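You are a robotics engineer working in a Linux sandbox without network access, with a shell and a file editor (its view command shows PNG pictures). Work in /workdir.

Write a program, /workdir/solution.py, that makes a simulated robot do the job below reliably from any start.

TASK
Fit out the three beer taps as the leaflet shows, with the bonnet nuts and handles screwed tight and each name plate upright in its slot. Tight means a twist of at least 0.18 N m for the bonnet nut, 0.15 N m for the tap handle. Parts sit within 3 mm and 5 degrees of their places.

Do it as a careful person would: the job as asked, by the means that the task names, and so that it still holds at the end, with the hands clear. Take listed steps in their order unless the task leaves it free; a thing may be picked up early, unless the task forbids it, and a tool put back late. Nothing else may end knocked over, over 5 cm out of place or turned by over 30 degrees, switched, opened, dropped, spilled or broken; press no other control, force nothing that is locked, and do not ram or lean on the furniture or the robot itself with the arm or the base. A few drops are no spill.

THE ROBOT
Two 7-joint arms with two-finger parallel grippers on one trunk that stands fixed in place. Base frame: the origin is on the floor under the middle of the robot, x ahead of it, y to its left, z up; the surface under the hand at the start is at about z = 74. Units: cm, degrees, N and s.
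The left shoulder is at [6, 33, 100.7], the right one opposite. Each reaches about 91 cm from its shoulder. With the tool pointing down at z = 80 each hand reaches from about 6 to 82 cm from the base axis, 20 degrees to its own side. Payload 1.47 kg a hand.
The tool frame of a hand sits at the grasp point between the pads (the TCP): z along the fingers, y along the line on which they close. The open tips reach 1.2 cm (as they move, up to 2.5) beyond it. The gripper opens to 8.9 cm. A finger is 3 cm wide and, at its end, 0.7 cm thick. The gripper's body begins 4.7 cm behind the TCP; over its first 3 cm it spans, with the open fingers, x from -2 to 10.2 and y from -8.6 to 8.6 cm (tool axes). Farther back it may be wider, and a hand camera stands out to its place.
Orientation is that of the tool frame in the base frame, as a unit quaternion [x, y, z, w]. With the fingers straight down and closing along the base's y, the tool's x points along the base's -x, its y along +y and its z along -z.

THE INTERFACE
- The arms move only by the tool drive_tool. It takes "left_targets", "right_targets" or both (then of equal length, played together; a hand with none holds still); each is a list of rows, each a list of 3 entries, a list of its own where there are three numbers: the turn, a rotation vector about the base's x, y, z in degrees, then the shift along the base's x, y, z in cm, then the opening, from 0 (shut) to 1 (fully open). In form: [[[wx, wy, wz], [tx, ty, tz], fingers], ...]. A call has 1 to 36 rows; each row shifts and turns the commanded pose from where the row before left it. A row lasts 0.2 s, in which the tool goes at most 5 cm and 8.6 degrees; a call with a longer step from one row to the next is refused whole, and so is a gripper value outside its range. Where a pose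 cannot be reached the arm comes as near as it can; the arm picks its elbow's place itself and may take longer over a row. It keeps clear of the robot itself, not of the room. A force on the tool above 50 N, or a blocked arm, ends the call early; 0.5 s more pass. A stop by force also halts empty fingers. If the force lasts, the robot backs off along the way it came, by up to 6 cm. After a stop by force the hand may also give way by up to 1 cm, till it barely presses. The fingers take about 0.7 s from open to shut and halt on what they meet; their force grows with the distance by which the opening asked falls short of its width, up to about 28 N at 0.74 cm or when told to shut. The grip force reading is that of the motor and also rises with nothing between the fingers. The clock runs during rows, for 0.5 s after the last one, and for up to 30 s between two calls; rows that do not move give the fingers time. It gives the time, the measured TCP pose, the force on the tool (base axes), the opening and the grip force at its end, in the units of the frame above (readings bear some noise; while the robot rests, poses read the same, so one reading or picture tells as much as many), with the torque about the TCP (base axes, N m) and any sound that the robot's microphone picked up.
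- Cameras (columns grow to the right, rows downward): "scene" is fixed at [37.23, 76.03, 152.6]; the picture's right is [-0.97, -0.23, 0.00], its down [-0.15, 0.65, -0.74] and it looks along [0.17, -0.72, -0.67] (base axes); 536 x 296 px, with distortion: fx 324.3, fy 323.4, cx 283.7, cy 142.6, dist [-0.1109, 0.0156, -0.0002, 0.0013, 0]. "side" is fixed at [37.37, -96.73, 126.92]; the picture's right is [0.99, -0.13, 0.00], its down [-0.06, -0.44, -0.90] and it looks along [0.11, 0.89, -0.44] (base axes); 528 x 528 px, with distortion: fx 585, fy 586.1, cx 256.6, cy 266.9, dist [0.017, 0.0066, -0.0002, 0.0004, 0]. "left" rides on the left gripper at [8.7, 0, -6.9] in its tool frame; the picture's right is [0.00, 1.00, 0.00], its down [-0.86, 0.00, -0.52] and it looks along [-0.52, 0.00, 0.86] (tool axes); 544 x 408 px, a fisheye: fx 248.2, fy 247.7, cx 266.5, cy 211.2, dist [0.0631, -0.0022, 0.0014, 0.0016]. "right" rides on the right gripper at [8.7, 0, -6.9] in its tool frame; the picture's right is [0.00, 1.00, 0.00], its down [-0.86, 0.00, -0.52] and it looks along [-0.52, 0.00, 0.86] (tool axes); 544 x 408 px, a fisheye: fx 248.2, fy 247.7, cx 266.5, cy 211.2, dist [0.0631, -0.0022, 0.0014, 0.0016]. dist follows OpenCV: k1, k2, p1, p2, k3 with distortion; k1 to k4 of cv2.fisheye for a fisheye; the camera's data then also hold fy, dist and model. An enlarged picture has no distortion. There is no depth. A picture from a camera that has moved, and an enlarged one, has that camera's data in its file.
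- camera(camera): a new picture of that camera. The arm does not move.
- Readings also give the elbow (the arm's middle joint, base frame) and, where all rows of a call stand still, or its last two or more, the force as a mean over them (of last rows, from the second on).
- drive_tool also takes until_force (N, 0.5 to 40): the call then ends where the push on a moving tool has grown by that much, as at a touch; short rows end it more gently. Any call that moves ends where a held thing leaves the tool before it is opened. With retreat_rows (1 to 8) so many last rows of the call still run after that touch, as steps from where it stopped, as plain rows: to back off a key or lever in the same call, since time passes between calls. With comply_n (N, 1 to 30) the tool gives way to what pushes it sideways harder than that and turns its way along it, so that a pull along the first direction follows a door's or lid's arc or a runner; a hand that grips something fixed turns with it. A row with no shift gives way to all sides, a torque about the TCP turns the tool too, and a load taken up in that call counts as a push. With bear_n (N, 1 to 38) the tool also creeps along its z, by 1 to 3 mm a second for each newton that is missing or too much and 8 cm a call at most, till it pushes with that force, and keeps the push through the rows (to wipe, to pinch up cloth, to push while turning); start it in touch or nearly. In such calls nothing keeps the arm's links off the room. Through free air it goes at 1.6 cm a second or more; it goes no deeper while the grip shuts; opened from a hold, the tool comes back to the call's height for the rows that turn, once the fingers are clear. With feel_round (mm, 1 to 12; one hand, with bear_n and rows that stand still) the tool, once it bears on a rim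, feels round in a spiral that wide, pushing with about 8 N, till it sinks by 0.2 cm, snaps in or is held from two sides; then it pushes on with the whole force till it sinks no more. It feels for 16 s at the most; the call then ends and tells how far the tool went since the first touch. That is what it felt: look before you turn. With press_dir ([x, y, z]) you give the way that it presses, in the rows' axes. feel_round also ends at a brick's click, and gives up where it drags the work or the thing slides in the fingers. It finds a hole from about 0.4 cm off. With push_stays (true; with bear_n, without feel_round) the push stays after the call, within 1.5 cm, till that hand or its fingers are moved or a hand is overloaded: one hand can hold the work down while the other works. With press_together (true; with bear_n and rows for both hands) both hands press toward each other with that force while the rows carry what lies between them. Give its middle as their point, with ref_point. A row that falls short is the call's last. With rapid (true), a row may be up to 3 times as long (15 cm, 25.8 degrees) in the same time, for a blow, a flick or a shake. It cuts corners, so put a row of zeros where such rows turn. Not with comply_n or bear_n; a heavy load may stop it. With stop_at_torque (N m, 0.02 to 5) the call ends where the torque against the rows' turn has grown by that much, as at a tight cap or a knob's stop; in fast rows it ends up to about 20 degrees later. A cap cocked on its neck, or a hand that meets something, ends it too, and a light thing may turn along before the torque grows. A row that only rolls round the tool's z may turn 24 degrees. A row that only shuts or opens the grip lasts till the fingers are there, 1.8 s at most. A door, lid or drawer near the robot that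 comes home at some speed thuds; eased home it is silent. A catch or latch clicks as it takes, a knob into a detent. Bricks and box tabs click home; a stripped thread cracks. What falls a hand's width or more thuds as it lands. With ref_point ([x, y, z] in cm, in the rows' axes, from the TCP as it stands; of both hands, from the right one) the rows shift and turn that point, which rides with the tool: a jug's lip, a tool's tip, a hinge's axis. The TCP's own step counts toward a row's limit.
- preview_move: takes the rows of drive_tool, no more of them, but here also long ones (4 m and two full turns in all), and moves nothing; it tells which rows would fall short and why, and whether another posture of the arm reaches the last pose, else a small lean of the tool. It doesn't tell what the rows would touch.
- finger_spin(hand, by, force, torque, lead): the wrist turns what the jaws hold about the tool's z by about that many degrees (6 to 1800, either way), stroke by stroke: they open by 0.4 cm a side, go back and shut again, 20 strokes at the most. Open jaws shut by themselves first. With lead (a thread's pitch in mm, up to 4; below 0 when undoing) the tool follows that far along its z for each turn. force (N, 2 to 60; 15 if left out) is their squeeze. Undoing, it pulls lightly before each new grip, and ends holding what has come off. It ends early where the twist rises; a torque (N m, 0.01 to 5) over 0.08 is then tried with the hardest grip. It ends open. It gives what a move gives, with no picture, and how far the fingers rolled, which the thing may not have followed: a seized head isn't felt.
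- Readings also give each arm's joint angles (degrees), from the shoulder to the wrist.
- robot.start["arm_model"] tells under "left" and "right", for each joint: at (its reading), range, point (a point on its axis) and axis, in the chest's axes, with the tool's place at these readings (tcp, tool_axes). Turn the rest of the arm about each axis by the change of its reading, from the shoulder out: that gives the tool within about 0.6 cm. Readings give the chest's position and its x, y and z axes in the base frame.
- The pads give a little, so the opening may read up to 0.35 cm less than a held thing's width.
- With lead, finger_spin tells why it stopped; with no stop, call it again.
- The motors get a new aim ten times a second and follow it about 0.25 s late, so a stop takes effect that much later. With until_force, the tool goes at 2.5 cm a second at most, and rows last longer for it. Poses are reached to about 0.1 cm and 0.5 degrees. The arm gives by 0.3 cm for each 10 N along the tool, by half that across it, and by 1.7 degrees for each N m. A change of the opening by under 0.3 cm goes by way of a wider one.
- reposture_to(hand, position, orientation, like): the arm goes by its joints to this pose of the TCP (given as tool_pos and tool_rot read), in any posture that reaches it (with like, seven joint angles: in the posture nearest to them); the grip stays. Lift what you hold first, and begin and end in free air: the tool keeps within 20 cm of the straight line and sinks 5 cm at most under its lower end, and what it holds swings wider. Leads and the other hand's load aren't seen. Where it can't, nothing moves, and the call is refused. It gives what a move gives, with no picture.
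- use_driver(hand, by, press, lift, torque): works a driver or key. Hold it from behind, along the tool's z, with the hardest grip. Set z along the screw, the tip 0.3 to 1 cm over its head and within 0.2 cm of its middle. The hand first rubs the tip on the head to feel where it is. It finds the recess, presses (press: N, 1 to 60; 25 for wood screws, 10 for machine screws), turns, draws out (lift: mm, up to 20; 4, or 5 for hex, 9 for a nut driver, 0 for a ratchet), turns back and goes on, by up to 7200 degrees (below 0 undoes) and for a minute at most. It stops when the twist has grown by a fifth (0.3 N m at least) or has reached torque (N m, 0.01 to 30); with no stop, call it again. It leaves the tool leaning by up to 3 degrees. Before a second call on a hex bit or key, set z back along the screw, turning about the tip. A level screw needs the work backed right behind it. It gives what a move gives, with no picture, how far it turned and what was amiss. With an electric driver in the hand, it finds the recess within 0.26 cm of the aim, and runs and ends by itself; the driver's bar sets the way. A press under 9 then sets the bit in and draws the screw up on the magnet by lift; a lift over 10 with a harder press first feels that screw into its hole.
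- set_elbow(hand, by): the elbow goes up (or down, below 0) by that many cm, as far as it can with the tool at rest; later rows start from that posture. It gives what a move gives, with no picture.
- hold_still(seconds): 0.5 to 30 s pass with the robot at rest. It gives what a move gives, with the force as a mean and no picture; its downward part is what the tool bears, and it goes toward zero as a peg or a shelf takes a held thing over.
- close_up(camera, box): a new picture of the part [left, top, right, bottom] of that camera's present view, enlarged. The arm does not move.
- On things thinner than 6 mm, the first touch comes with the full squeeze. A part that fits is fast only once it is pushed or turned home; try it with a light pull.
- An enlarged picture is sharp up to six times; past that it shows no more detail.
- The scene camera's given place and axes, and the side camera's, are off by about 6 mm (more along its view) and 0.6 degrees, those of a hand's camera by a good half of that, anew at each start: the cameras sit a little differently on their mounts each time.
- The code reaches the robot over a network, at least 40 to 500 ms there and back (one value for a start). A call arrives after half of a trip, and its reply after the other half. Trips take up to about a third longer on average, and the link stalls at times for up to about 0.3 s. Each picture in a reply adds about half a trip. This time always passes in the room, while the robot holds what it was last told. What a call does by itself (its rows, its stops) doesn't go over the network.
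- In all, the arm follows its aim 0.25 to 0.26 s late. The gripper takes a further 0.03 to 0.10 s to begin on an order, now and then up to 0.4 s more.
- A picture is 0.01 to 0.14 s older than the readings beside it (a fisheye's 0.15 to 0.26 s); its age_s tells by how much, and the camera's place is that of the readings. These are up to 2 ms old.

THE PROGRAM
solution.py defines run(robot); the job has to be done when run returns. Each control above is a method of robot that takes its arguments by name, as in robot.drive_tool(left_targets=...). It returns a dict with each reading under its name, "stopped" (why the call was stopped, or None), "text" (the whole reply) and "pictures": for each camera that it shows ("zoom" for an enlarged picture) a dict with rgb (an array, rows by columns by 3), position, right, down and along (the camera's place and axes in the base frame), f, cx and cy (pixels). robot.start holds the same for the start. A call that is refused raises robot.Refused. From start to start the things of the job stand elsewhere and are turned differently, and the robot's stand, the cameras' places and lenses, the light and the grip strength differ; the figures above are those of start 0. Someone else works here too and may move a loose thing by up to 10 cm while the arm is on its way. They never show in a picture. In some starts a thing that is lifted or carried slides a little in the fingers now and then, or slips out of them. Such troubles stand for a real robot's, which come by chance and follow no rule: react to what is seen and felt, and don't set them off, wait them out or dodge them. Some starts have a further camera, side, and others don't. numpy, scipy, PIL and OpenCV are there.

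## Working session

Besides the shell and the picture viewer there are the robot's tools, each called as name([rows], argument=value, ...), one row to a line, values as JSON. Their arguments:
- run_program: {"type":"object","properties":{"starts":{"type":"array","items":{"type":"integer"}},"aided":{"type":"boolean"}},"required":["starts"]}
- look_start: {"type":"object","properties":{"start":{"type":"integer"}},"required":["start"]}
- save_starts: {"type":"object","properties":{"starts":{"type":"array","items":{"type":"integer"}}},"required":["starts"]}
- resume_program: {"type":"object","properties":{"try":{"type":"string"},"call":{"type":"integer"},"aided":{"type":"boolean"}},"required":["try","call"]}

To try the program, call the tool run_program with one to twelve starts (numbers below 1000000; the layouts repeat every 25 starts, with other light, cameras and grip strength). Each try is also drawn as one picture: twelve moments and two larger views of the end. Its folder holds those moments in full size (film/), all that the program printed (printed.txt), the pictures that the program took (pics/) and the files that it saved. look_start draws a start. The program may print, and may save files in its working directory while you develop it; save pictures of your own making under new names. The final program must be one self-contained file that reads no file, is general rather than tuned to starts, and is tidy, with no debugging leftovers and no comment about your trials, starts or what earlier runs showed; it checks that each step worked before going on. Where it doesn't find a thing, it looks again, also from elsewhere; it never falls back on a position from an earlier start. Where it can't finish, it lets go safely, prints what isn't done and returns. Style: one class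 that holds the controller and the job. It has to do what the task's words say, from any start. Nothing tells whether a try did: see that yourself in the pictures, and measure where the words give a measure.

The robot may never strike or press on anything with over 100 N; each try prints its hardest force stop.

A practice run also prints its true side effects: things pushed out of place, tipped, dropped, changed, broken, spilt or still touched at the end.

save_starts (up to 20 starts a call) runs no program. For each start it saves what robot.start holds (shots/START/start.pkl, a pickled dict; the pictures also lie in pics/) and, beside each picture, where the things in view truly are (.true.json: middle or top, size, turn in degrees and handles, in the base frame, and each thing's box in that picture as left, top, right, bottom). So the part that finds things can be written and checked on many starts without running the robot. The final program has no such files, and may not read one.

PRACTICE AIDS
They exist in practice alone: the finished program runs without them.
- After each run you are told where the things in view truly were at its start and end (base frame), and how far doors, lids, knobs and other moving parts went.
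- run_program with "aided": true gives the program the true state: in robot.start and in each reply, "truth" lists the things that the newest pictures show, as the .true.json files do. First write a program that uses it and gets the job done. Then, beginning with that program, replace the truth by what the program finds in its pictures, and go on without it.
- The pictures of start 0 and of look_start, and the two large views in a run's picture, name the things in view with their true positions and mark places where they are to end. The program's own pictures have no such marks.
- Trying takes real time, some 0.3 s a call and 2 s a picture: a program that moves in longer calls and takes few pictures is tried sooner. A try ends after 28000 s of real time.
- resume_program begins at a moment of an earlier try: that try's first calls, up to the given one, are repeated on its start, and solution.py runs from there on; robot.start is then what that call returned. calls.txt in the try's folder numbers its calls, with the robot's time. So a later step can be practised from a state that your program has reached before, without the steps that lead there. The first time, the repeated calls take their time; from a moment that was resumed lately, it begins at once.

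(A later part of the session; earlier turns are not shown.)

run_program(starts=[76,78,80,82,85,87,88,89,91,93,94,97])

```text
start 76: the program ran to its end; ended at 1266 s after 537 calls; force stops 0; side effects: none; picture: runs/033_start76/film.png
truly, at the start (base frame, cm): slotted oak rail middle [39.8, -22.3, 74.8], turned -98.0 degrees; ball washer middle [42.7, 1.6, 74.4], turned -61.0 degrees; lever collar middle [38.6, 7.4, 74.5], turned 121.0 degrees; name plate middle [67.0, -51.0, 77.6], turned -90.0 degrees; ball washer middle [50.9, -16.1, 74.4], turned 178.0 degrees; lever collar middle [43.3, 24.2, 74.5], turned -64.0 degrees; name plate middle [57.0, -41.0, 77.6], turned -90.0 degrees; ball washer middle [51.8, -4.3, 74.4], turned 39.0 degrees; lever collar middle [47.5, 14.5, 74.5], turned 105.0 degrees; name plate middle [62.0, -46.0, 77.6], turned -90.0 degrees; bonnet nut middle [49.6, -51.8, 75.0], turned 57.0 degrees; tap handle middle [48.3, 20.1, 78.7], turned -180.0 degrees; bonnet nut middle [42.7, -55.7, 75.0], turned -6.0 degrees; tap handle middle [38.0, 13.8, 78.7], turned -30.0 degrees; bonnet nut middle [62.7, -62.2, 75.0], turned 159.0 degrees; tap handle middle [68.8, 7.5, 75.3], turned 139.0 degrees
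truly, at the end (base frame, cm): slotted oak rail middle [64.8, -14.0, 84.8], turned -90.0 degrees; ball washer middle [56.9, -4.0, 83.2], turned -61.0 degrees; lever collar middle [56.9, -23.9, 84.5], turned 114.0 degrees; name plate middle [64.7, -3.9, 87.0], turned -90.0 degrees; ball washer middle [56.7, -24.0, 83.2], turned 179.0 degrees; lever collar middle [56.9, -3.9, 84.5], turned -43.0 degrees; name plate middle [64.7, -14.0, 87.0], turned -90.0 degrees; ball washer middle [56.7, -14.0, 83.2], turned 38.0 degrees; lever collar middle [56.8, -13.9, 84.5], turned 109.0 degrees; name plate middle [64.6, -23.9, 87.0], turned -90.0 degrees; bonnet nut middle [56.8, -4.0, 83.0], turned 49.0 degrees; tap handle middle [56.8, -4.0, 89.8], turned 163.0 degrees; bonnet nut middle [56.8, -14.0, 83.0], turned -28.0 degrees; tap handle middle [56.8, -14.0, 89.8], turned -47.0 degrees; bonnet nut middle [56.8, -24.0, 83.0], turned 131.0 degrees; tap handle middle [56.8, -24.0, 89.8], turned -101.0 degrees

start 78: the program ran to its end; ended at 1121 s after 494 calls; force stops 0; side effects: none; picture: runs/033_start78/film.png
truly, at the start (base frame, cm): slotted oak rail middle [44.7, 2.6, 74.8], turned 85.0 degrees; ball washer middle [35.6, 18.0, 74.4], turned -17.0 degrees; name plate middle [67.0, -31.0, 77.6], turned -90.0 degrees; ball washer middle [55.1, 36.5, 74.4], turned -61.0 degrees; lever collar middle [52.1, -0.3, 74.5], turned 110.0 degrees; name plate middle [57.0, -21.0, 77.6], turned -90.0 degrees; ball washer middle [45.2, 41.0, 74.4], turned 89.0 degrees; lever collar middle [52.3, 19.1, 74.5], turned 180.0 degrees; name plate middle [62.0, -26.0, 77.6], turned -90.0 degrees; bonnet nut middle [49.0, -18.4, 75.0], turned 41.0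 degrees; tap handle middle [48.0, 25.7, 78.7], turned -3.0 degrees; bonnet nut middle [57.9, -36.4, 75.0], turned -33.0 degrees; tap handle middle [41.6, 29.6, 78.7], turned 64.0 degrees; bonnet nut middle [36.4, -9.7, 75.0], turned -34.0 degrees; tap handle middle [47.9, 34.5, 78.7], turned -164.0 degrees
truly, at the end (base frame, cm): slotted oak rail middle [64.8, 6.0, 84.8], turned 90.0 degrees; ball washer middle [56.8, -3.9, 83.2], turned -17.0 degrees; name plate middle [64.8, 16.0, 87.0], turned -90.0 degrees; ball washer middle [56.7, 6.0, 83.2], turned -62.0 degrees; lever collar middle [56.8, -3.9, 84.5], turned 109.0 degrees; name plate middle [64.7, 6.0, 87.0], turned 90.0 degrees; ball washer middle [56.8, 16.0, 83.2], turned 67.0 degrees; lever collar middle [56.8, 16.1, 84.5], turned 180.0 degrees; name plate middle [64.8, -3.9, 87.0], turned -90.0 degrees; bonnet nut middle [56.8, 6.0, 83.0], turned 18.0 degrees; tap handle middle [56.8, 16.0, 89.8], turned -25.0 degrees; bonnet nut middle [56.8, -4.0, 83.0], turned -55.0 degrees; tap handle middle [56.8, 6.0, 89.8], turned 47.0 degrees; bonnet nut middle [56.8, 16.0, 83.0], turned -59.0 degrees; tap handle middle [56.8, -4.0, 89.8], turned 176.0 degrees

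start 80: the program ran to its end; ended at 1908 s after 807 calls; force stops 0; side effects: none; picture: runs/033_start80/film.png
truly, at the start (base frame, cm): slotted oak rail middle [40.0, -0.7, 74.8], turned -87.0 degrees; ball washer middle [58.6, -5.0, 74.4], turned 140.0 degrees; lever collar middle [67.6, 49.6, 74.5], turned 32.0 degrees; name plate middle [67.0, -36.0, 77.6], turned -90.0 degrees; ball washer middle [60.9, 4.4, 74.4], turned 57.0 degrees; lever collar middle [70.1, 41.0, 74.5], turned 102.0 degrees; name plate middle [57.0, -26.0, 77.6], turned -90.0 degrees; ball washer middle [47.6, 24.4, 74.4], turned -15.0 degrees; lever collar middle [38.6, 29.0, 74.5], turned 39.0 degrees; name plate middle [62.0, -31.0, 77.6], turned -90.0 degrees; bonnet nut middle [48.5, -20.6, 75.0], turned 15.0 degrees; tap handle middle [44.7, 33.5, 78.7], turned -123.0 degrees; bonnet nut middle [43.9, -29.6, 75.0], turned 0.0 degrees; tap handle middle [69.0, 10.9, 78.7], turned -150.0 degrees; bonnet nut middle [83.9, -31.5, 75.0], turned -145.0 degrees; tap handle middle [48.8, 14.4, 78.7], turned 103.0 degrees
truly, at the end (base frame, cm): slotted oak rail middle [64.7, 1.0, 84.8], turned -90.0 degrees; ball washer middle [56.8, -9.0, 83.2], turned 125.0 degrees; lever collar middle [56.8, 11.1, 84.5], turned 31.0 degrees; name plate middle [64.7, 11.1, 87.0], turned 89.0 degrees; ball washer middle [56.8, 1.0, 83.2], turned 60.0 degrees; lever collar middle [56.9, 1.0, 84.5], turned 102.0 degrees; name plate middle [41.7, -11.7, 77.0], turned -162.0 degrees; ball washer middle [56.8, 11.0, 83.2], turned -15.0 degrees; lever collar middle [56.8, -8.9, 84.5], turned 39.0 degrees; name plate middle [64.7, -9.0, 87.0], turned -90.0 degrees;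 bonnet nut middle [56.8, 11.0, 83.0], turned -6.0 degrees; tap handle middle [56.8, 11.0, 89.8], turned -140.0 degrees; bonnet nut middle [56.8, 1.0, 83.0], turned -23.0 degrees; tap handle middle [56.8, 1.0, 89.8], turned -165.0 degrees; bonnet nut middle [56.8, -9.0, 83.0], turned -166.0 degrees; tap handle middle [56.8, -9.0, 89.8], turned 80.0 degrees
Not done: the plate of the green tap (the fingers met something beside the plate).

start 82: the program ran to its end; ended at 1307 s after 553 calls; force stops 0; side effects: none; picture: runs/033_start82/film.png
truly, at the start (base frame, cm): slotted oak rail middle [33.5, 8.4, 74.8], turned -90.0 degrees; ball washer middle [25.9, -5.2, 74.4], turned 163.0 degrees; lever collar middle [37.6, 35.1, 74.5], turned -132.0 degrees; name plate middle [57.0, -36.0, 77.6], turned -90.0 degrees; ball washer middle [33.9, 41.6, 74.4], turned -47.0 degrees; lever collar middle [54.4, 23.3, 74.5], turned -124.0 degrees; name plate middle [47.0, -26.0, 77.6], turned -90.0 degrees; ball washer middle [36.7, 29.4, 74.4], turned -58.0 degrees; lever collar middle [39.5, 9.2, 74.5], turned -142.0 degrees; name plate middle [52.0, -31.0, 77.6], turned -90.0 degrees; bonnet nut middle [33.3, -14.1, 75.0], turned 160.0 degrees; tap handle middle [52.2, 45.8, 75.2], turned 175.0 degrees; bonnet nut middle [25.0, 7.8, 75.0], turned -134.0 degrees; tap handle middle [45.7, 7.6, 78.7], turned -116.0 degrees; bonnet nut middle [52.6, -41.4, 75.0], turned 18.0 degrees; tap handle middle [26.4, 18.4, 78.7], turned -152.0 degrees
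truly, at the end (base frame, cm): slotted oak rail middle [54.6, 1.0, 84.8], turned -90.0 degrees; ball washer middle [46.8, -9.1, 83.2], turned 152.0 degrees; lever collar middle [46.8, 11.0, 84.5], turned -130.0 degrees; name plate middle [54.6, 11.0, 87.0], turned -90.0 degrees; ball washer middle [46.9, 11.1, 83.2], turned -46.0 degrees; lever collar middle [46.8, 1.1, 84.5], turned -125.0 degrees; name plate middle [54.7, 0.9, 87.0], turned -90.0 degrees; ball washer middle [46.8, 1.0, 83.2], turned -58.0 degrees; lever collar middle [46.8, -9.0, 84.5], turned -141.0 degrees; name plate middle [54.6, -9.1, 87.0], turned -90.0 degrees; bonnet nut middle [46.8, 1.0, 83.0], turned 137.0 degrees; tap handle middle [46.8, 11.0, 89.8], turned 125.0 degrees; bonnet nut middle [46.8, 11.0, 83.0], turned -156.0 degrees; tap handle middle [46.8, 1.0, 89.8], turned -133.0 degrees; bonnet nut middle [46.8, -9.0, 83.0], turned -5.0 degrees; tap handle middle [46.8, -9.0, 89.8], turned -168.0 degrees

start 85: the program ran to its end; ended at 1735 s after 623 calls; force stops 0; side effects: none; picture: runs/033_start85/film.png
truly, at the start (base frame, cm): slotted oak rail middle [68.0, 1.9, 74.8], turned 89.0 degrees; ball washer middle [61.6, -4.0, 74.4], turned -26.0 degrees; lever collar middle [45.5, 24.2, 74.5], turned 31.0 degrees; name plate middle [77.0, -41.0, 77.6], turned -90.0 degrees; ball washer middle [56.5, 18.2, 74.4], turned 132.0 degrees; lever collar middle [55.3, 12.0, 74.5], turned -13.0 degrees; name plate middle [67.0, -31.0, 77.6], turned -90.0 degrees; ball washer middle [62.6, 23.5, 74.4], turned -153.0 degrees; lever collar middle [73.8, 47.4, 74.5], turned -127.0 degrees; name plate middle [72.0, -36.0, 77.6], turned -90.0 degrees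; bonnet nut middle [57.2, -5.9, 75.0], turned -6.0 degrees; tap handle middle [67.9, 25.8, 76.1], turned 52.0 degrees; bonnet nut middle [53.6, -38.1, 75.0], turned 9.0 degrees; tap handle middle [77.4, 14.7, 78.7], turned -161.0 degrees; bonnet nut middle [64.0, -24.6, 75.0], turned 64.0 degrees; tap handle middle [79.4, 45.5, 75.2], turned 73.0 degrees
truly, at the end (base frame, cm): slotted oak rail middle [74.6, -3.9, 84.8], turned 90.0 degrees; ball washer middle [66.8, -4.0, 83.2], turned -28.0 degrees; lever collar middle [66.8, -3.9, 84.5], turned 31.0 degrees; name plate middle [74.7, 6.1, 87.0], turned -90.0 degrees; ball washer middle [66.8, -13.9, 83.2], turned 134.0 degrees; lever collar middle [66.7, -14.0, 84.5], turned -15.0 degrees; name plate middle [74.8, -4.0, 87.0], turned 90.0 degrees; ball washer middle [66.7, 6.1, 83.2], turned -154.0 degrees; lever collar middle [66.8, 6.1, 84.5], turned -125.0 degrees; name plate middle [74.6, -13.9, 87.0], turned -90.0 degrees; bonnet nut middle [66.8, 6.0, 83.0], turned -8.0 degrees; tap handle middle [66.8, 6.0, 89.8], turned -103.0 degrees; bonnet nut middle [66.8, -14.0, 83.0], turned -10.0 degrees; tap handle middle [77.4, 14.7, 78.7], turned -161.0 degrees; bonnet nut middle [66.8, -4.0, 83.0], turned 41.0 degrees; tap handle middle [66.8, -14.0, 89.8], turned 0.0 degrees
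Not done: the handle of the green tap (there is no way to take the handle).

start 87: the program ran to its end; ended at 1333 s after 542 calls; force stops 0; side effects: none; picture: runs/033_start87/film.png
truly, at the start (base frame, cm): slotted oak rail middle [41.5, 10.9, 74.8], turned -124.0 degrees; ball washer middle [43.4, 29.5, 74.4], turned 14.0 degrees; lever collar middle [47.5, 55.0, 74.5], turned 95.0 degrees; name plate middle [62.0, -31.0, 77.6], turned -90.0 degrees; ball washer middle [33.8, 37.7, 74.4], turned -60.0 degrees; lever collar middle [40.0, 45.2, 74.5], turned 30.0 degrees; name plate middle [52.0, -21.0, 77.6], turned -90.0 degrees; ball washer middle [49.0, 36.3, 74.4], turned -2.0 degrees; lever collar middle [52.7, 50.4, 74.5], turned -119.0 degrees; name plate middle [57.0, -26.0, 77.6], turned -90.0 degrees; bonnet nut middle [73.3, -8.5, 75.0], turned 114.0 degrees; tap handle middle [42.5, 36.6, 78.7], turned -63.0 degrees; bonnet nut middle [41.3, -12.9, 75.0], turned -31.0 degrees; tap handle middle [61.1, 30.4, 79.6], turned 105.0 degrees; bonnet nut middle [72.0, -19.8, 75.0], turned -125.0 degrees; tap handle middle [54.6, 35.8, 79.6], turned -142.0 degrees
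truly, at the end (base frame, cm): slotted oak rail middle [59.7, 6.0, 84.8], turned -90.0 degrees; ball washer middle [51.9, -4.0, 83.2], turned 14.0 degrees; lever collar middle [51.9, 16.0, 84.5], turned 95.0 degrees; name plate middle [59.6, 16.1, 87.0], turned 90.0 degrees; ball washer middle [51.8, 16.1, 83.2], turned -65.0 degrees; lever collar middle [51.8, -4.0, 84.5], turned 30.0 degrees; name plate middle [59.8, 6.0, 87.0], turned -90.0 degrees; ball washer middle [51.9, 6.0, 83.2], turned -2.0 degrees; lever collar middle [51.9, 6.0, 84.5], turned -119.0 degrees; name plate middle [59.8, -4.0, 87.0], turned -90.0 degrees; bonnet nut middle [51.8, 16.0, 83.0], turned 81.0 degrees; tap handle middle [51.8, 16.0, 89.8], turned -79.0 degrees; bonnet nut middle [51.8, 6.0, 83.0], turned -55.0 degrees; tap handle middle [51.8, 6.0, 89.8], turned 88.0 degrees; bonnet nut middle [51.8, -4.0, 83.0], turned -147.0 degrees; tap handle middle [51.8, -4.0, 89.8], turned -158.0 degrees

start 88: the program ran to its end; ended at 1482 s after 593 calls; force stops 0; side effects: none; picture: runs/033_start88/film.png
truly, at the start (base frame, cm): slotted oak rail middle [33.9, 15.8, 74.8], turned -87.0 degrees; ball washer middle [25.9, 44.5, 74.4], turned 111.0 degrees; lever collar middle [28.0, 55.0, 74.5], turned -69.0 degrees; name plate middle [57.0, -26.0, 77.6], turned -90.0 degrees; ball washer middle [59.5, 50.4, 74.4], turned 17.0 degrees; lever collar middle [40.9, 24.3, 74.5], turned -180.0 degrees; name plate middle [47.0, -16.0, 77.6], turned -90.0 degrees; ball washer middle [45.5, 25.6, 74.4], turned 141.0 degrees; lever collar middle [40.9, 46.0, 74.5], turned -33.0 degrees; name plate middle [52.0, -21.0, 77.6], turned -90.0 degrees; bonnet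 nut middle [64.4, -29.1, 75.0], turned -126.0 degrees; tap handle middle [38.1, 36.8, 78.7], turned -35.0 degrees; bonnet nut middle [64.4, 13.2, 75.0], turned 48.0 degrees; tap handle middle [34.1, 47.5, 78.7], turned 113.0 degrees; bonnet nut middle [42.9, -24.9, 75.0], turned -10.0 degrees; tap handle middle [55.0, 55.3, 78.7], turned 56.0 degrees
truly, at the end (base frame, cm): slotted oak rail middle [54.7, 11.1, 84.8], turned -90.0 degrees; ball washer middle [46.9, 11.0, 83.2], turned 147.0 degrees; lever collar middle [46.8, 21.0, 84.5], turned -70.0 degrees; name plate middle [54.8, 21.1, 87.0], turned 90.0 degrees; ball washer middle [46.9, 21.0, 83.2], turned -2.0 degrees; lever collar middle [46.8, 1.1, 84.5], turned -179.0 degrees; name plate middle [54.7, 11.1, 87.0], turned 90.0 degrees; ball washer middle [46.8, 1.1, 83.2], turned 139.0 degrees; lever collar middle [46.8, 11.0, 84.5], turned -35.0 degrees; name plate middle [54.7, 1.1, 87.0], turned -90.0 degrees; bonnet nut middle [46.8, 1.0, 83.0], turned -163.0 degrees; tap handle middle [46.8, 21.0, 89.8], turned -56.0 degrees; bonnet nut middle [46.8, 21.0, 83.0], turned 27.0 degrees; tap handle middle [46.8, 11.0, 89.8], turned 94.0 degrees; bonnet nut middle [46.8, 11.0, 83.0], turned -35.0 degrees; tap handle middle [46.8, 1.0, 89.8], turned 39.0 degrees

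start 89: the program ran to its end; ended at 1304 s after 549 calls; force stops 0; side effects: none; picture: runs/033_start89/film.png
truly, at the start (base frame, cm): slotted oak rail middle [44.5, 15.6, 74.8], turned -88.0 degrees; ball washer middle [55.2, 60.3, 74.4], turned 141.0 degrees; lever collar middle [60.9, 30.6, 74.5], turned 179.0 degrees; name plate middle [72.0, -21.0, 77.6], turned -90.0 degrees; ball washer middle [59.7, 18.0, 74.4], turned 76.0 degrees; lever collar middle [55.0, 23.5, 74.5], turned -152.0 degrees; name plate middle [62.0, -11.0, 77.6], turned -90.0 degrees; ball washer middle [59.7, 41.6, 74.4], turned -137.0 degrees; lever collar middle [52.0, 30.2, 74.5], turned 96.0 degrees; name plate middle [67.0, -16.0, 77.6], turned -90.0 degrees; bonnet nut middle [80.0, -3.5, 75.0], turned -107.0 degrees; tap handle middle [55.3, 48.2, 78.7], turned -48.0 degrees; bonnet nut middle [55.5, 14.0, 75.0], turned -177.0 degrees; tap handle middle [63.0, 34.6, 78.7], turned 8.0 degrees; bonnet nut middle [52.6, -2.6, 75.0], turned 52.0 degrees; tap handle middle [43.9, 50.9, 78.7], turned -178.0 degrees
truly, at the end (base frame, cm): slotted oak rail middle [69.7, 16.0, 84.8], turned -90.0 degrees; ball washer middle [61.9, 26.1, 83.2], turned 142.0 degrees; lever collar middle [61.8, 26.1, 84.5], turned 179.0 degrees; name plate middle [69.7, 26.1, 87.0], turned -90.0 degrees; ball washer middle [61.8, 6.1, 83.2], turned 80.0 degrees; lever collar middle [61.8, 6.0, 84.5], turned -152.0 degrees; name plate middle [69.7, 16.0, 87.0], turned -90.0 degrees; ball washer middle [61.9, 16.0, 83.2], turned -138.0 degrees; lever collar middle [61.8, 16.0, 84.5], turned 101.0 degrees; name plate middle [69.7, 5.9, 87.0], turned -90.0 degrees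; bonnet nut middle [61.8, 6.0, 83.0], turned -128.0 degrees; tap handle middle [61.8, 26.0, 89.8], turned -68.0 degrees; bonnet nut middle [61.8, 26.0, 83.0], turned 162.0 degrees; tap handle middle [61.8, 16.0, 89.8], turned -13.0 degrees; bonnet nut middle [61.8, 16.0, 83.0], turned 29.0 degrees; tap handle middle [61.8, 6.0, 89.8], turned 166.0 degrees

start 91: the program ran to its end; ended at 1203 s after 517 calls; force stops 0; side effects: none; picture: runs/033_start91/film.png
truly, at the start (base frame, cm): slotted oak rail middle [37.0, -11.2, 74.8], turned 90.0 degrees; ball washer middle [37.0, 26.1, 74.4], turned -135.0 degrees; lever collar middle [64.2, -2.0, 74.5], turned 148.0 degrees; name plate middle [62.0, -36.0, 77.6], turned -90.0 degrees; ball washer middle [42.6, 9.6, 74.4], turned -179.0 degrees; lever collar middle [48.2, 42.7, 74.5], turned -26.0 degrees; name plate middle [52.0, -26.0, 77.6], turned -90.0 degrees; ball washer middle [39.8, 15.0, 74.4], turned 94.0 degrees; lever collar middle [44.4, 2.5, 74.5], turned -126.0 degrees; name plate middle [57.0, -31.0, 77.6], turned -90.0 degrees; bonnet nut middle [44.0, -35.0, 75.0], turned 141.0 degrees; tap handle middle [41.2, 31.1, 78.7], turned 54.0 degrees; bonnet nut middle [49.9, -5.5, 75.0], turned 116.0 degrees; tap handle middle [66.6, 9.4, 78.7], turned -90.0 degrees; bonnet nut middle [69.8, -27.6, 75.0], turned -152.0 degrees; tap handle middle [32.6, 13.2, 78.7], turned -91.0 degrees
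truly, at the end (base frame, cm): slotted oak rail middle [59.8, 1.0, 84.8], turned 90.0 degrees; ball washer middle [51.8, 10.9, 83.2], turned -138.0 degrees; lever collar middle [51.8, -8.9, 84.5], turned 148.0 degrees; name plate middle [59.8, 11.0, 87.0], turned -90.0 degrees; ball washer middle [51.7, -9.0, 83.2], turned -177.0 degrees; lever collar middle [51.9, 11.0, 84.5], turned -27.0 degrees; name plate middle [59.8, 1.0, 87.0], turned -90.0 degrees; ball washer middle [51.8, 1.1, 83.2], turned 94.0 degrees; lever collar middle [51.8, 1.0, 84.5], turned -127.0 degrees; name plate middle [59.8, -9.0, 87.0], turned -90.0 degrees; bonnet nut middle [51.8, -9.0, 83.0], turned 118.0 degrees; tap handle middle [51.8, 11.0, 89.8], turned 36.0 degrees; bonnet nut middle [51.8, 11.0, 83.0], turned 97.0 degrees; tap handle middle [51.8, 1.0, 89.8], turned -110.0 degrees; bonnet nut middle [51.8, 1.0, 83.0], turned -173.0 degrees; tap handle middle [51.8, -9.0, 89.8], turned -108.0 degrees

start 93: the program ran to its end; ended at 1681 s after 648 calls; force stops 0; side effects: none; picture: runs/033_start93/film.png
truly, at the start (base frame, cm): slotted oak rail middle [63.3, -4.3, 74.8], turned -93.0 degrees; ball washer middle [75.1, 22.1, 74.4], turned 102.0 degrees; lever collar middle [40.8, 32.1, 74.5], turned 81.0 degrees; name plate middle [72.0, -46.0, 77.6], turned -90.0 degrees; ball washer middle [56.7, 7.4, 74.4], turned 154.0 degrees; lever collar middle [43.7, -1.0, 74.5], turned 153.0 degrees; name plate middle [62.0, -36.0, 77.6], turned -90.0 degrees; ball washer middle [53.4, 1.7, 74.4], turned -72.0 degrees; lever collar middle [75.0, 7.3, 74.5], turned -53.0 degrees; name plate middle [67.0, -41.0, 77.6], turned -90.0 degrees; bonnet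 nut middle [54.8, -31.2, 75.0], turned 16.0 degrees; tap handle middle [69.0, 19.8, 79.6], turned 176.0 degrees; bonnet nut middle [80.3, -33.8, 75.0], turned 15.0 degrees; tap handle middle [44.9, 24.1, 78.7], turned -138.0 degrees; bonnet nut middle [53.3, -14.1, 75.0], turned 15.0 degrees; tap handle middle [56.7, 29.8, 78.7], turned -88.0 degrees
truly, at the end (base frame, cm): slotted oak rail middle [69.7, -9.0, 84.8], turned -90.0 degrees; ball washer middle [61.9, 1.0, 83.2], turned 102.0 degrees; lever collar middle [61.7, 1.0, 84.5], turned 64.0 degrees; name plate middle [69.7, 1.1, 87.0], turned -90.0 degrees; ball washer middle [61.7, -19.0, 83.2], turned 154.0 degrees; lever collar middle [61.8, -19.0, 84.5], turned 169.0 degrees; name plate middle [69.7, -8.9, 87.0], turned -90.0 degrees; ball washer middle [61.8, -9.0, 83.2], turned -72.0 degrees; lever collar middle [61.9, -9.0, 84.5], turned -46.0 degrees; name plate middle [69.5, -18.9, 87.0], turned -90.0 degrees; bonnet nut middle [61.8, 1.0, 83.0], turned -8.0 degrees; tap handle middle [61.8, 1.0, 89.8], turned 144.0 degrees; tap handle middle [61.8, -9.0, 89.8], turned -155.0 degrees; bonnet nut middle [61.8, -19.0, 83.0], turned -10.0 degrees; tap handle middle [61.8, -19.0, 89.8], turned -104.0 degrees

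start 94: the program ran to its end; ended at 1294 s after 548 calls; force stops 0; side effects: none; picture: runs/033_start94/film.png
truly, at the start (base frame, cm): slotted oak rail middle [40.6, 21.1, 74.8], turned -89.0 degrees; ball washer middle [39.5, 52.0, 74.4], turned -55.0 degrees; name plate middle [67.0, -21.0, 77.6], turned -90.0 degrees; ball washer middle [57.2, 18.6, 74.4], turned -8.0 degrees; lever collar middle [47.5, 43.6, 74.5], turned 136.0 degrees; name plate middle [57.0, -11.0, 77.6], turned -90.0 degrees; ball washer middle [38.2, 46.1, 74.4], turned -163.0 degrees; lever collar middle [52.5, 23.8, 74.5], turned -161.0 degrees; name plate middle [62.0, -16.0, 77.6], turned -90.0 degrees; bonnet nut middle [77.7, 17.1, 75.0], turned 98.0 degrees; tap handle middle [63.6, 61.6, 78.7], turned 154.0 degrees; bonnet nut middle [47.8, -2.5, 75.0], turned 40.0 degrees; tap handle middle [55.1, 48.0, 78.7], turned 25.0 degrees; bonnet nut middle [84.3, -6.6, 75.0], turned 180.0 degrees; tap handle middle [50.3, 53.8, 78.7], turned 172.0 degrees
truly, at the end (base frame, cm): slotted oak rail middle [64.7, 15.9, 84.8], turned -90.0 degrees; ball washer middle [56.8, 26.0, 83.2], turned -40.0 degrees; lever collar middle [56.8, 6.1, 84.5], turned -151.0 degrees; name plate middle [64.7, 26.0, 87.0], turned -91.0 degrees; ball washer middle [56.8, 5.9, 83.2], turned -5.0 degrees; lever collar middle [56.8, 26.1, 84.5], turned 138.0 degrees; name plate middle [64.7, 16.0, 87.0], turned -90.0 degrees; ball washer middle [56.8, 15.9, 83.2], turned -148.0 degrees; lever collar middle [56.7, 16.0, 84.5], turned -160.0 degrees; name plate middle [64.5, 5.9, 87.0], turned -90.0 degrees; bonnet nut middle [56.8, 26.0, 83.0], turned 77.0 degrees;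 tap handle middle [56.8, 26.0, 89.8], turned 139.0 degrees; bonnet nut middle [56.8, 16.0, 83.0], turned 17.0 degrees; tap handle middle [56.8, 16.0, 89.8], turned 8.0 degrees; bonnet nut middle [56.8, 6.0, 83.0], turned 157.0 degrees; tap handle middle [56.8, 6.0, 89.8], turned 155.0 degrees

start 97: the program ran to its end; ended at 1298 s after 550 calls; force stops 0; side effects: none; picture: runs/033_start97/film.png
truly, at the start (base frame, cm): slotted oak rail middle [40.6, 1.4, 74.8], turned -95.0 degrees; ball washer middle [48.8, 18.1, 74.4], turned -25.0 degrees; lever collar middle [33.5, 14.5, 74.5], turned -131.0 degrees; name plate middle [62.0, -31.0, 77.6], turned -90.0 degrees; ball washer middle [32.9, 32.9, 74.4], turned -111.0 degrees; lever collar middle [51.2, 12.7, 74.5], turned -102.0 degrees; name plate middle [52.0, -21.0, 77.6], turned -90.0 degrees; ball washer middle [59.6, 47.4, 74.4], turned 104.0 degrees; lever collar middle [48.4, 22.2, 74.5], turned -138.0 degrees; name plate middle [57.0, -26.0, 77.6], turned -90.0 degrees; bonnet nut middle [48.8, 0.4, 75.0], turned 59.0 degrees; tap handle middle [38.2, 31.8, 78.7], turned -148.0 degrees; bonnet nut middle [66.1, -23.5, 75.0], turned 80.0 degrees; tap handle middle [53.4, 44.6, 79.6], turned 30.0 degrees; bonnet nut middle [31.5, -3.3, 75.0], turned 125.0 degrees; tap handle middle [43.5, 29.3, 78.7], turned 159.0 degrees
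truly, at the end (base frame, cm): slotted oak rail middle [59.6, 6.0, 84.8], turned -90.0 degrees; ball washer middle [51.8, -4.0, 83.2], turned -38.0 degrees; lever collar middle [51.9, 6.0, 84.5], turned -132.0 degrees; name plate middle [59.6, 15.9, 87.0], turned 90.0 degrees; ball washer middle [51.8, 6.1, 83.2], turned -95.0 degrees; lever collar middle [51.9, -4.0, 84.5], turned -92.0 degrees; name plate middle [59.7, 6.0, 87.0], turned -90.0 degrees; ball washer middle [51.8, 16.0, 83.2], turned 106.0 degrees; lever collar middle [51.7, 16.0, 84.5], turned -140.0 degrees; name plate middle [59.6, -4.0, 87.0], turned -90.0 degrees; bonnet nut middle [51.8, 16.0, 83.0], turned 39.0 degrees; tap handle middle [51.8, 16.0, 89.8], turned -165.0 degrees; bonnet nut middle [51.8, -4.0, 83.0], turned 57.0 degrees; tap handle middle [51.8, 6.0, 89.8], turned 9.0 degrees; bonnet nut middle [51.8, 6.0, 83.0], turned 102.0 degrees; tap handle middle [51.8, -4.0, 89.8], turned 142.0 degrees
```

```bash
cd /workdir && ls runs | tail -15 && cat lg.sh cl.sh && ./lg.sh 033 80 200 | tail -60
```

```text
031_start50
032_start50
032_start52
033_start76
033_start78
033_start80
033_start82
033_start85
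033_start87
033_start88
033_start89
033_start91
033_start93
033_start94
033_start97
#!/bin/bash
# lg.sh run start : brief notes
grep -vE '^   #' runs/$1_start$2/log.txt | grep -vE ' (seen|stroke|put|spin) ' | sed -E 's/^#([0-9]+) t[0-9.]+/\1/; s/===== fit_part/=/; s/np.float64//g; s/  +/ /g' | cut -c1-${3:-110} | tr '\n' '|'; echo
#!/bin/bash
# cl.sh run start from to : calls in brief
awk -v a=$3 -v b=$4 '{s=$1; sub("#","",s); if (s+0>=a && s+0<=b) print}' runs/$1_start$2/log.txt | sed -E "s/ t[0-9.]+ / /; s/cpu[0-9.]+ //; s/drive_ //; s/ +/ /g; s/'//g; s/M\[[^]]*\] //; s/\[(stopped in|\]).*//; s/until_force/uf/; s/, press_dir: \[0, 0, -1\]//; s/the commanded pose is now.*//; s/stopped in row/SR/; s/\((left|right) hand\)//; s/\{\} //" | cut -c1-${5:-190}
40 free handle [4.5 9.5 4.75]|61 = rail None|78 free handle [-16. 13.5 4.75]|100 free washer [-3.7 3.3 0.39]|107 blockers [('handle', array([-26., 3., 5.]))]|124 SETBACK the handle slipped out|125 free washer [-3.82 3.24 0.38]|134 touch True [ 0.08 -0.13 -0.12] [-12.56 3.36 0. ] [-1.48 1. 2.43] [ 0.79 0. -0.62]|159 free washer [-6.93 4.1 0.45]|168 touch True [-0.01 -0.09 -0.17] [-9.5 -0. 0. ] [-0.67 0.18 2.81] [ 0.51 -0.14 -0.85]|191 free washer [-5.8 -6. 0.39]|206 touch True [ 0.03 0.07 -0.23] [-10.5 -0. 0. ] [-1.31 -0.54 2.87] [ 0.58 -0.33 -0.74]|215 = plate green|226 SETBACK the plate slipped out|268 free plate [ -4.4 -33.11 3.59]|284 free plate [-22.92 -12.14 3.01]|296 SETBACK the fingers met something beside the plate|296 free plate [-22.85 -12.73 2.93]|310 SETBACK the fingers met something beside the plate|310 free plate [-23.06 -12.7 2.94]|322 SETBACK the fingers met something beside the plate|322 free plate [-23.01 -12.72 2.97]|337 SETBACK the fingers met something beside the plate|337 = plate blue|354 = plate red|368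 = washer red|387 = washer green|405 = washer blue|423 = nut red|479 = nut green|530 = nut blue|586 = collar red|604 = collar green|619 = collar blue|635 = handle red|679 = handle green|722 = handle blue|737 free handle [-25.03 -13.84 1.16]|744 touch False [-0.11 0.01 -0.51] [ 0. -11. 0.] [-0. 6.28 3.5 ] [ 0. -0.21 -0.98]|
```

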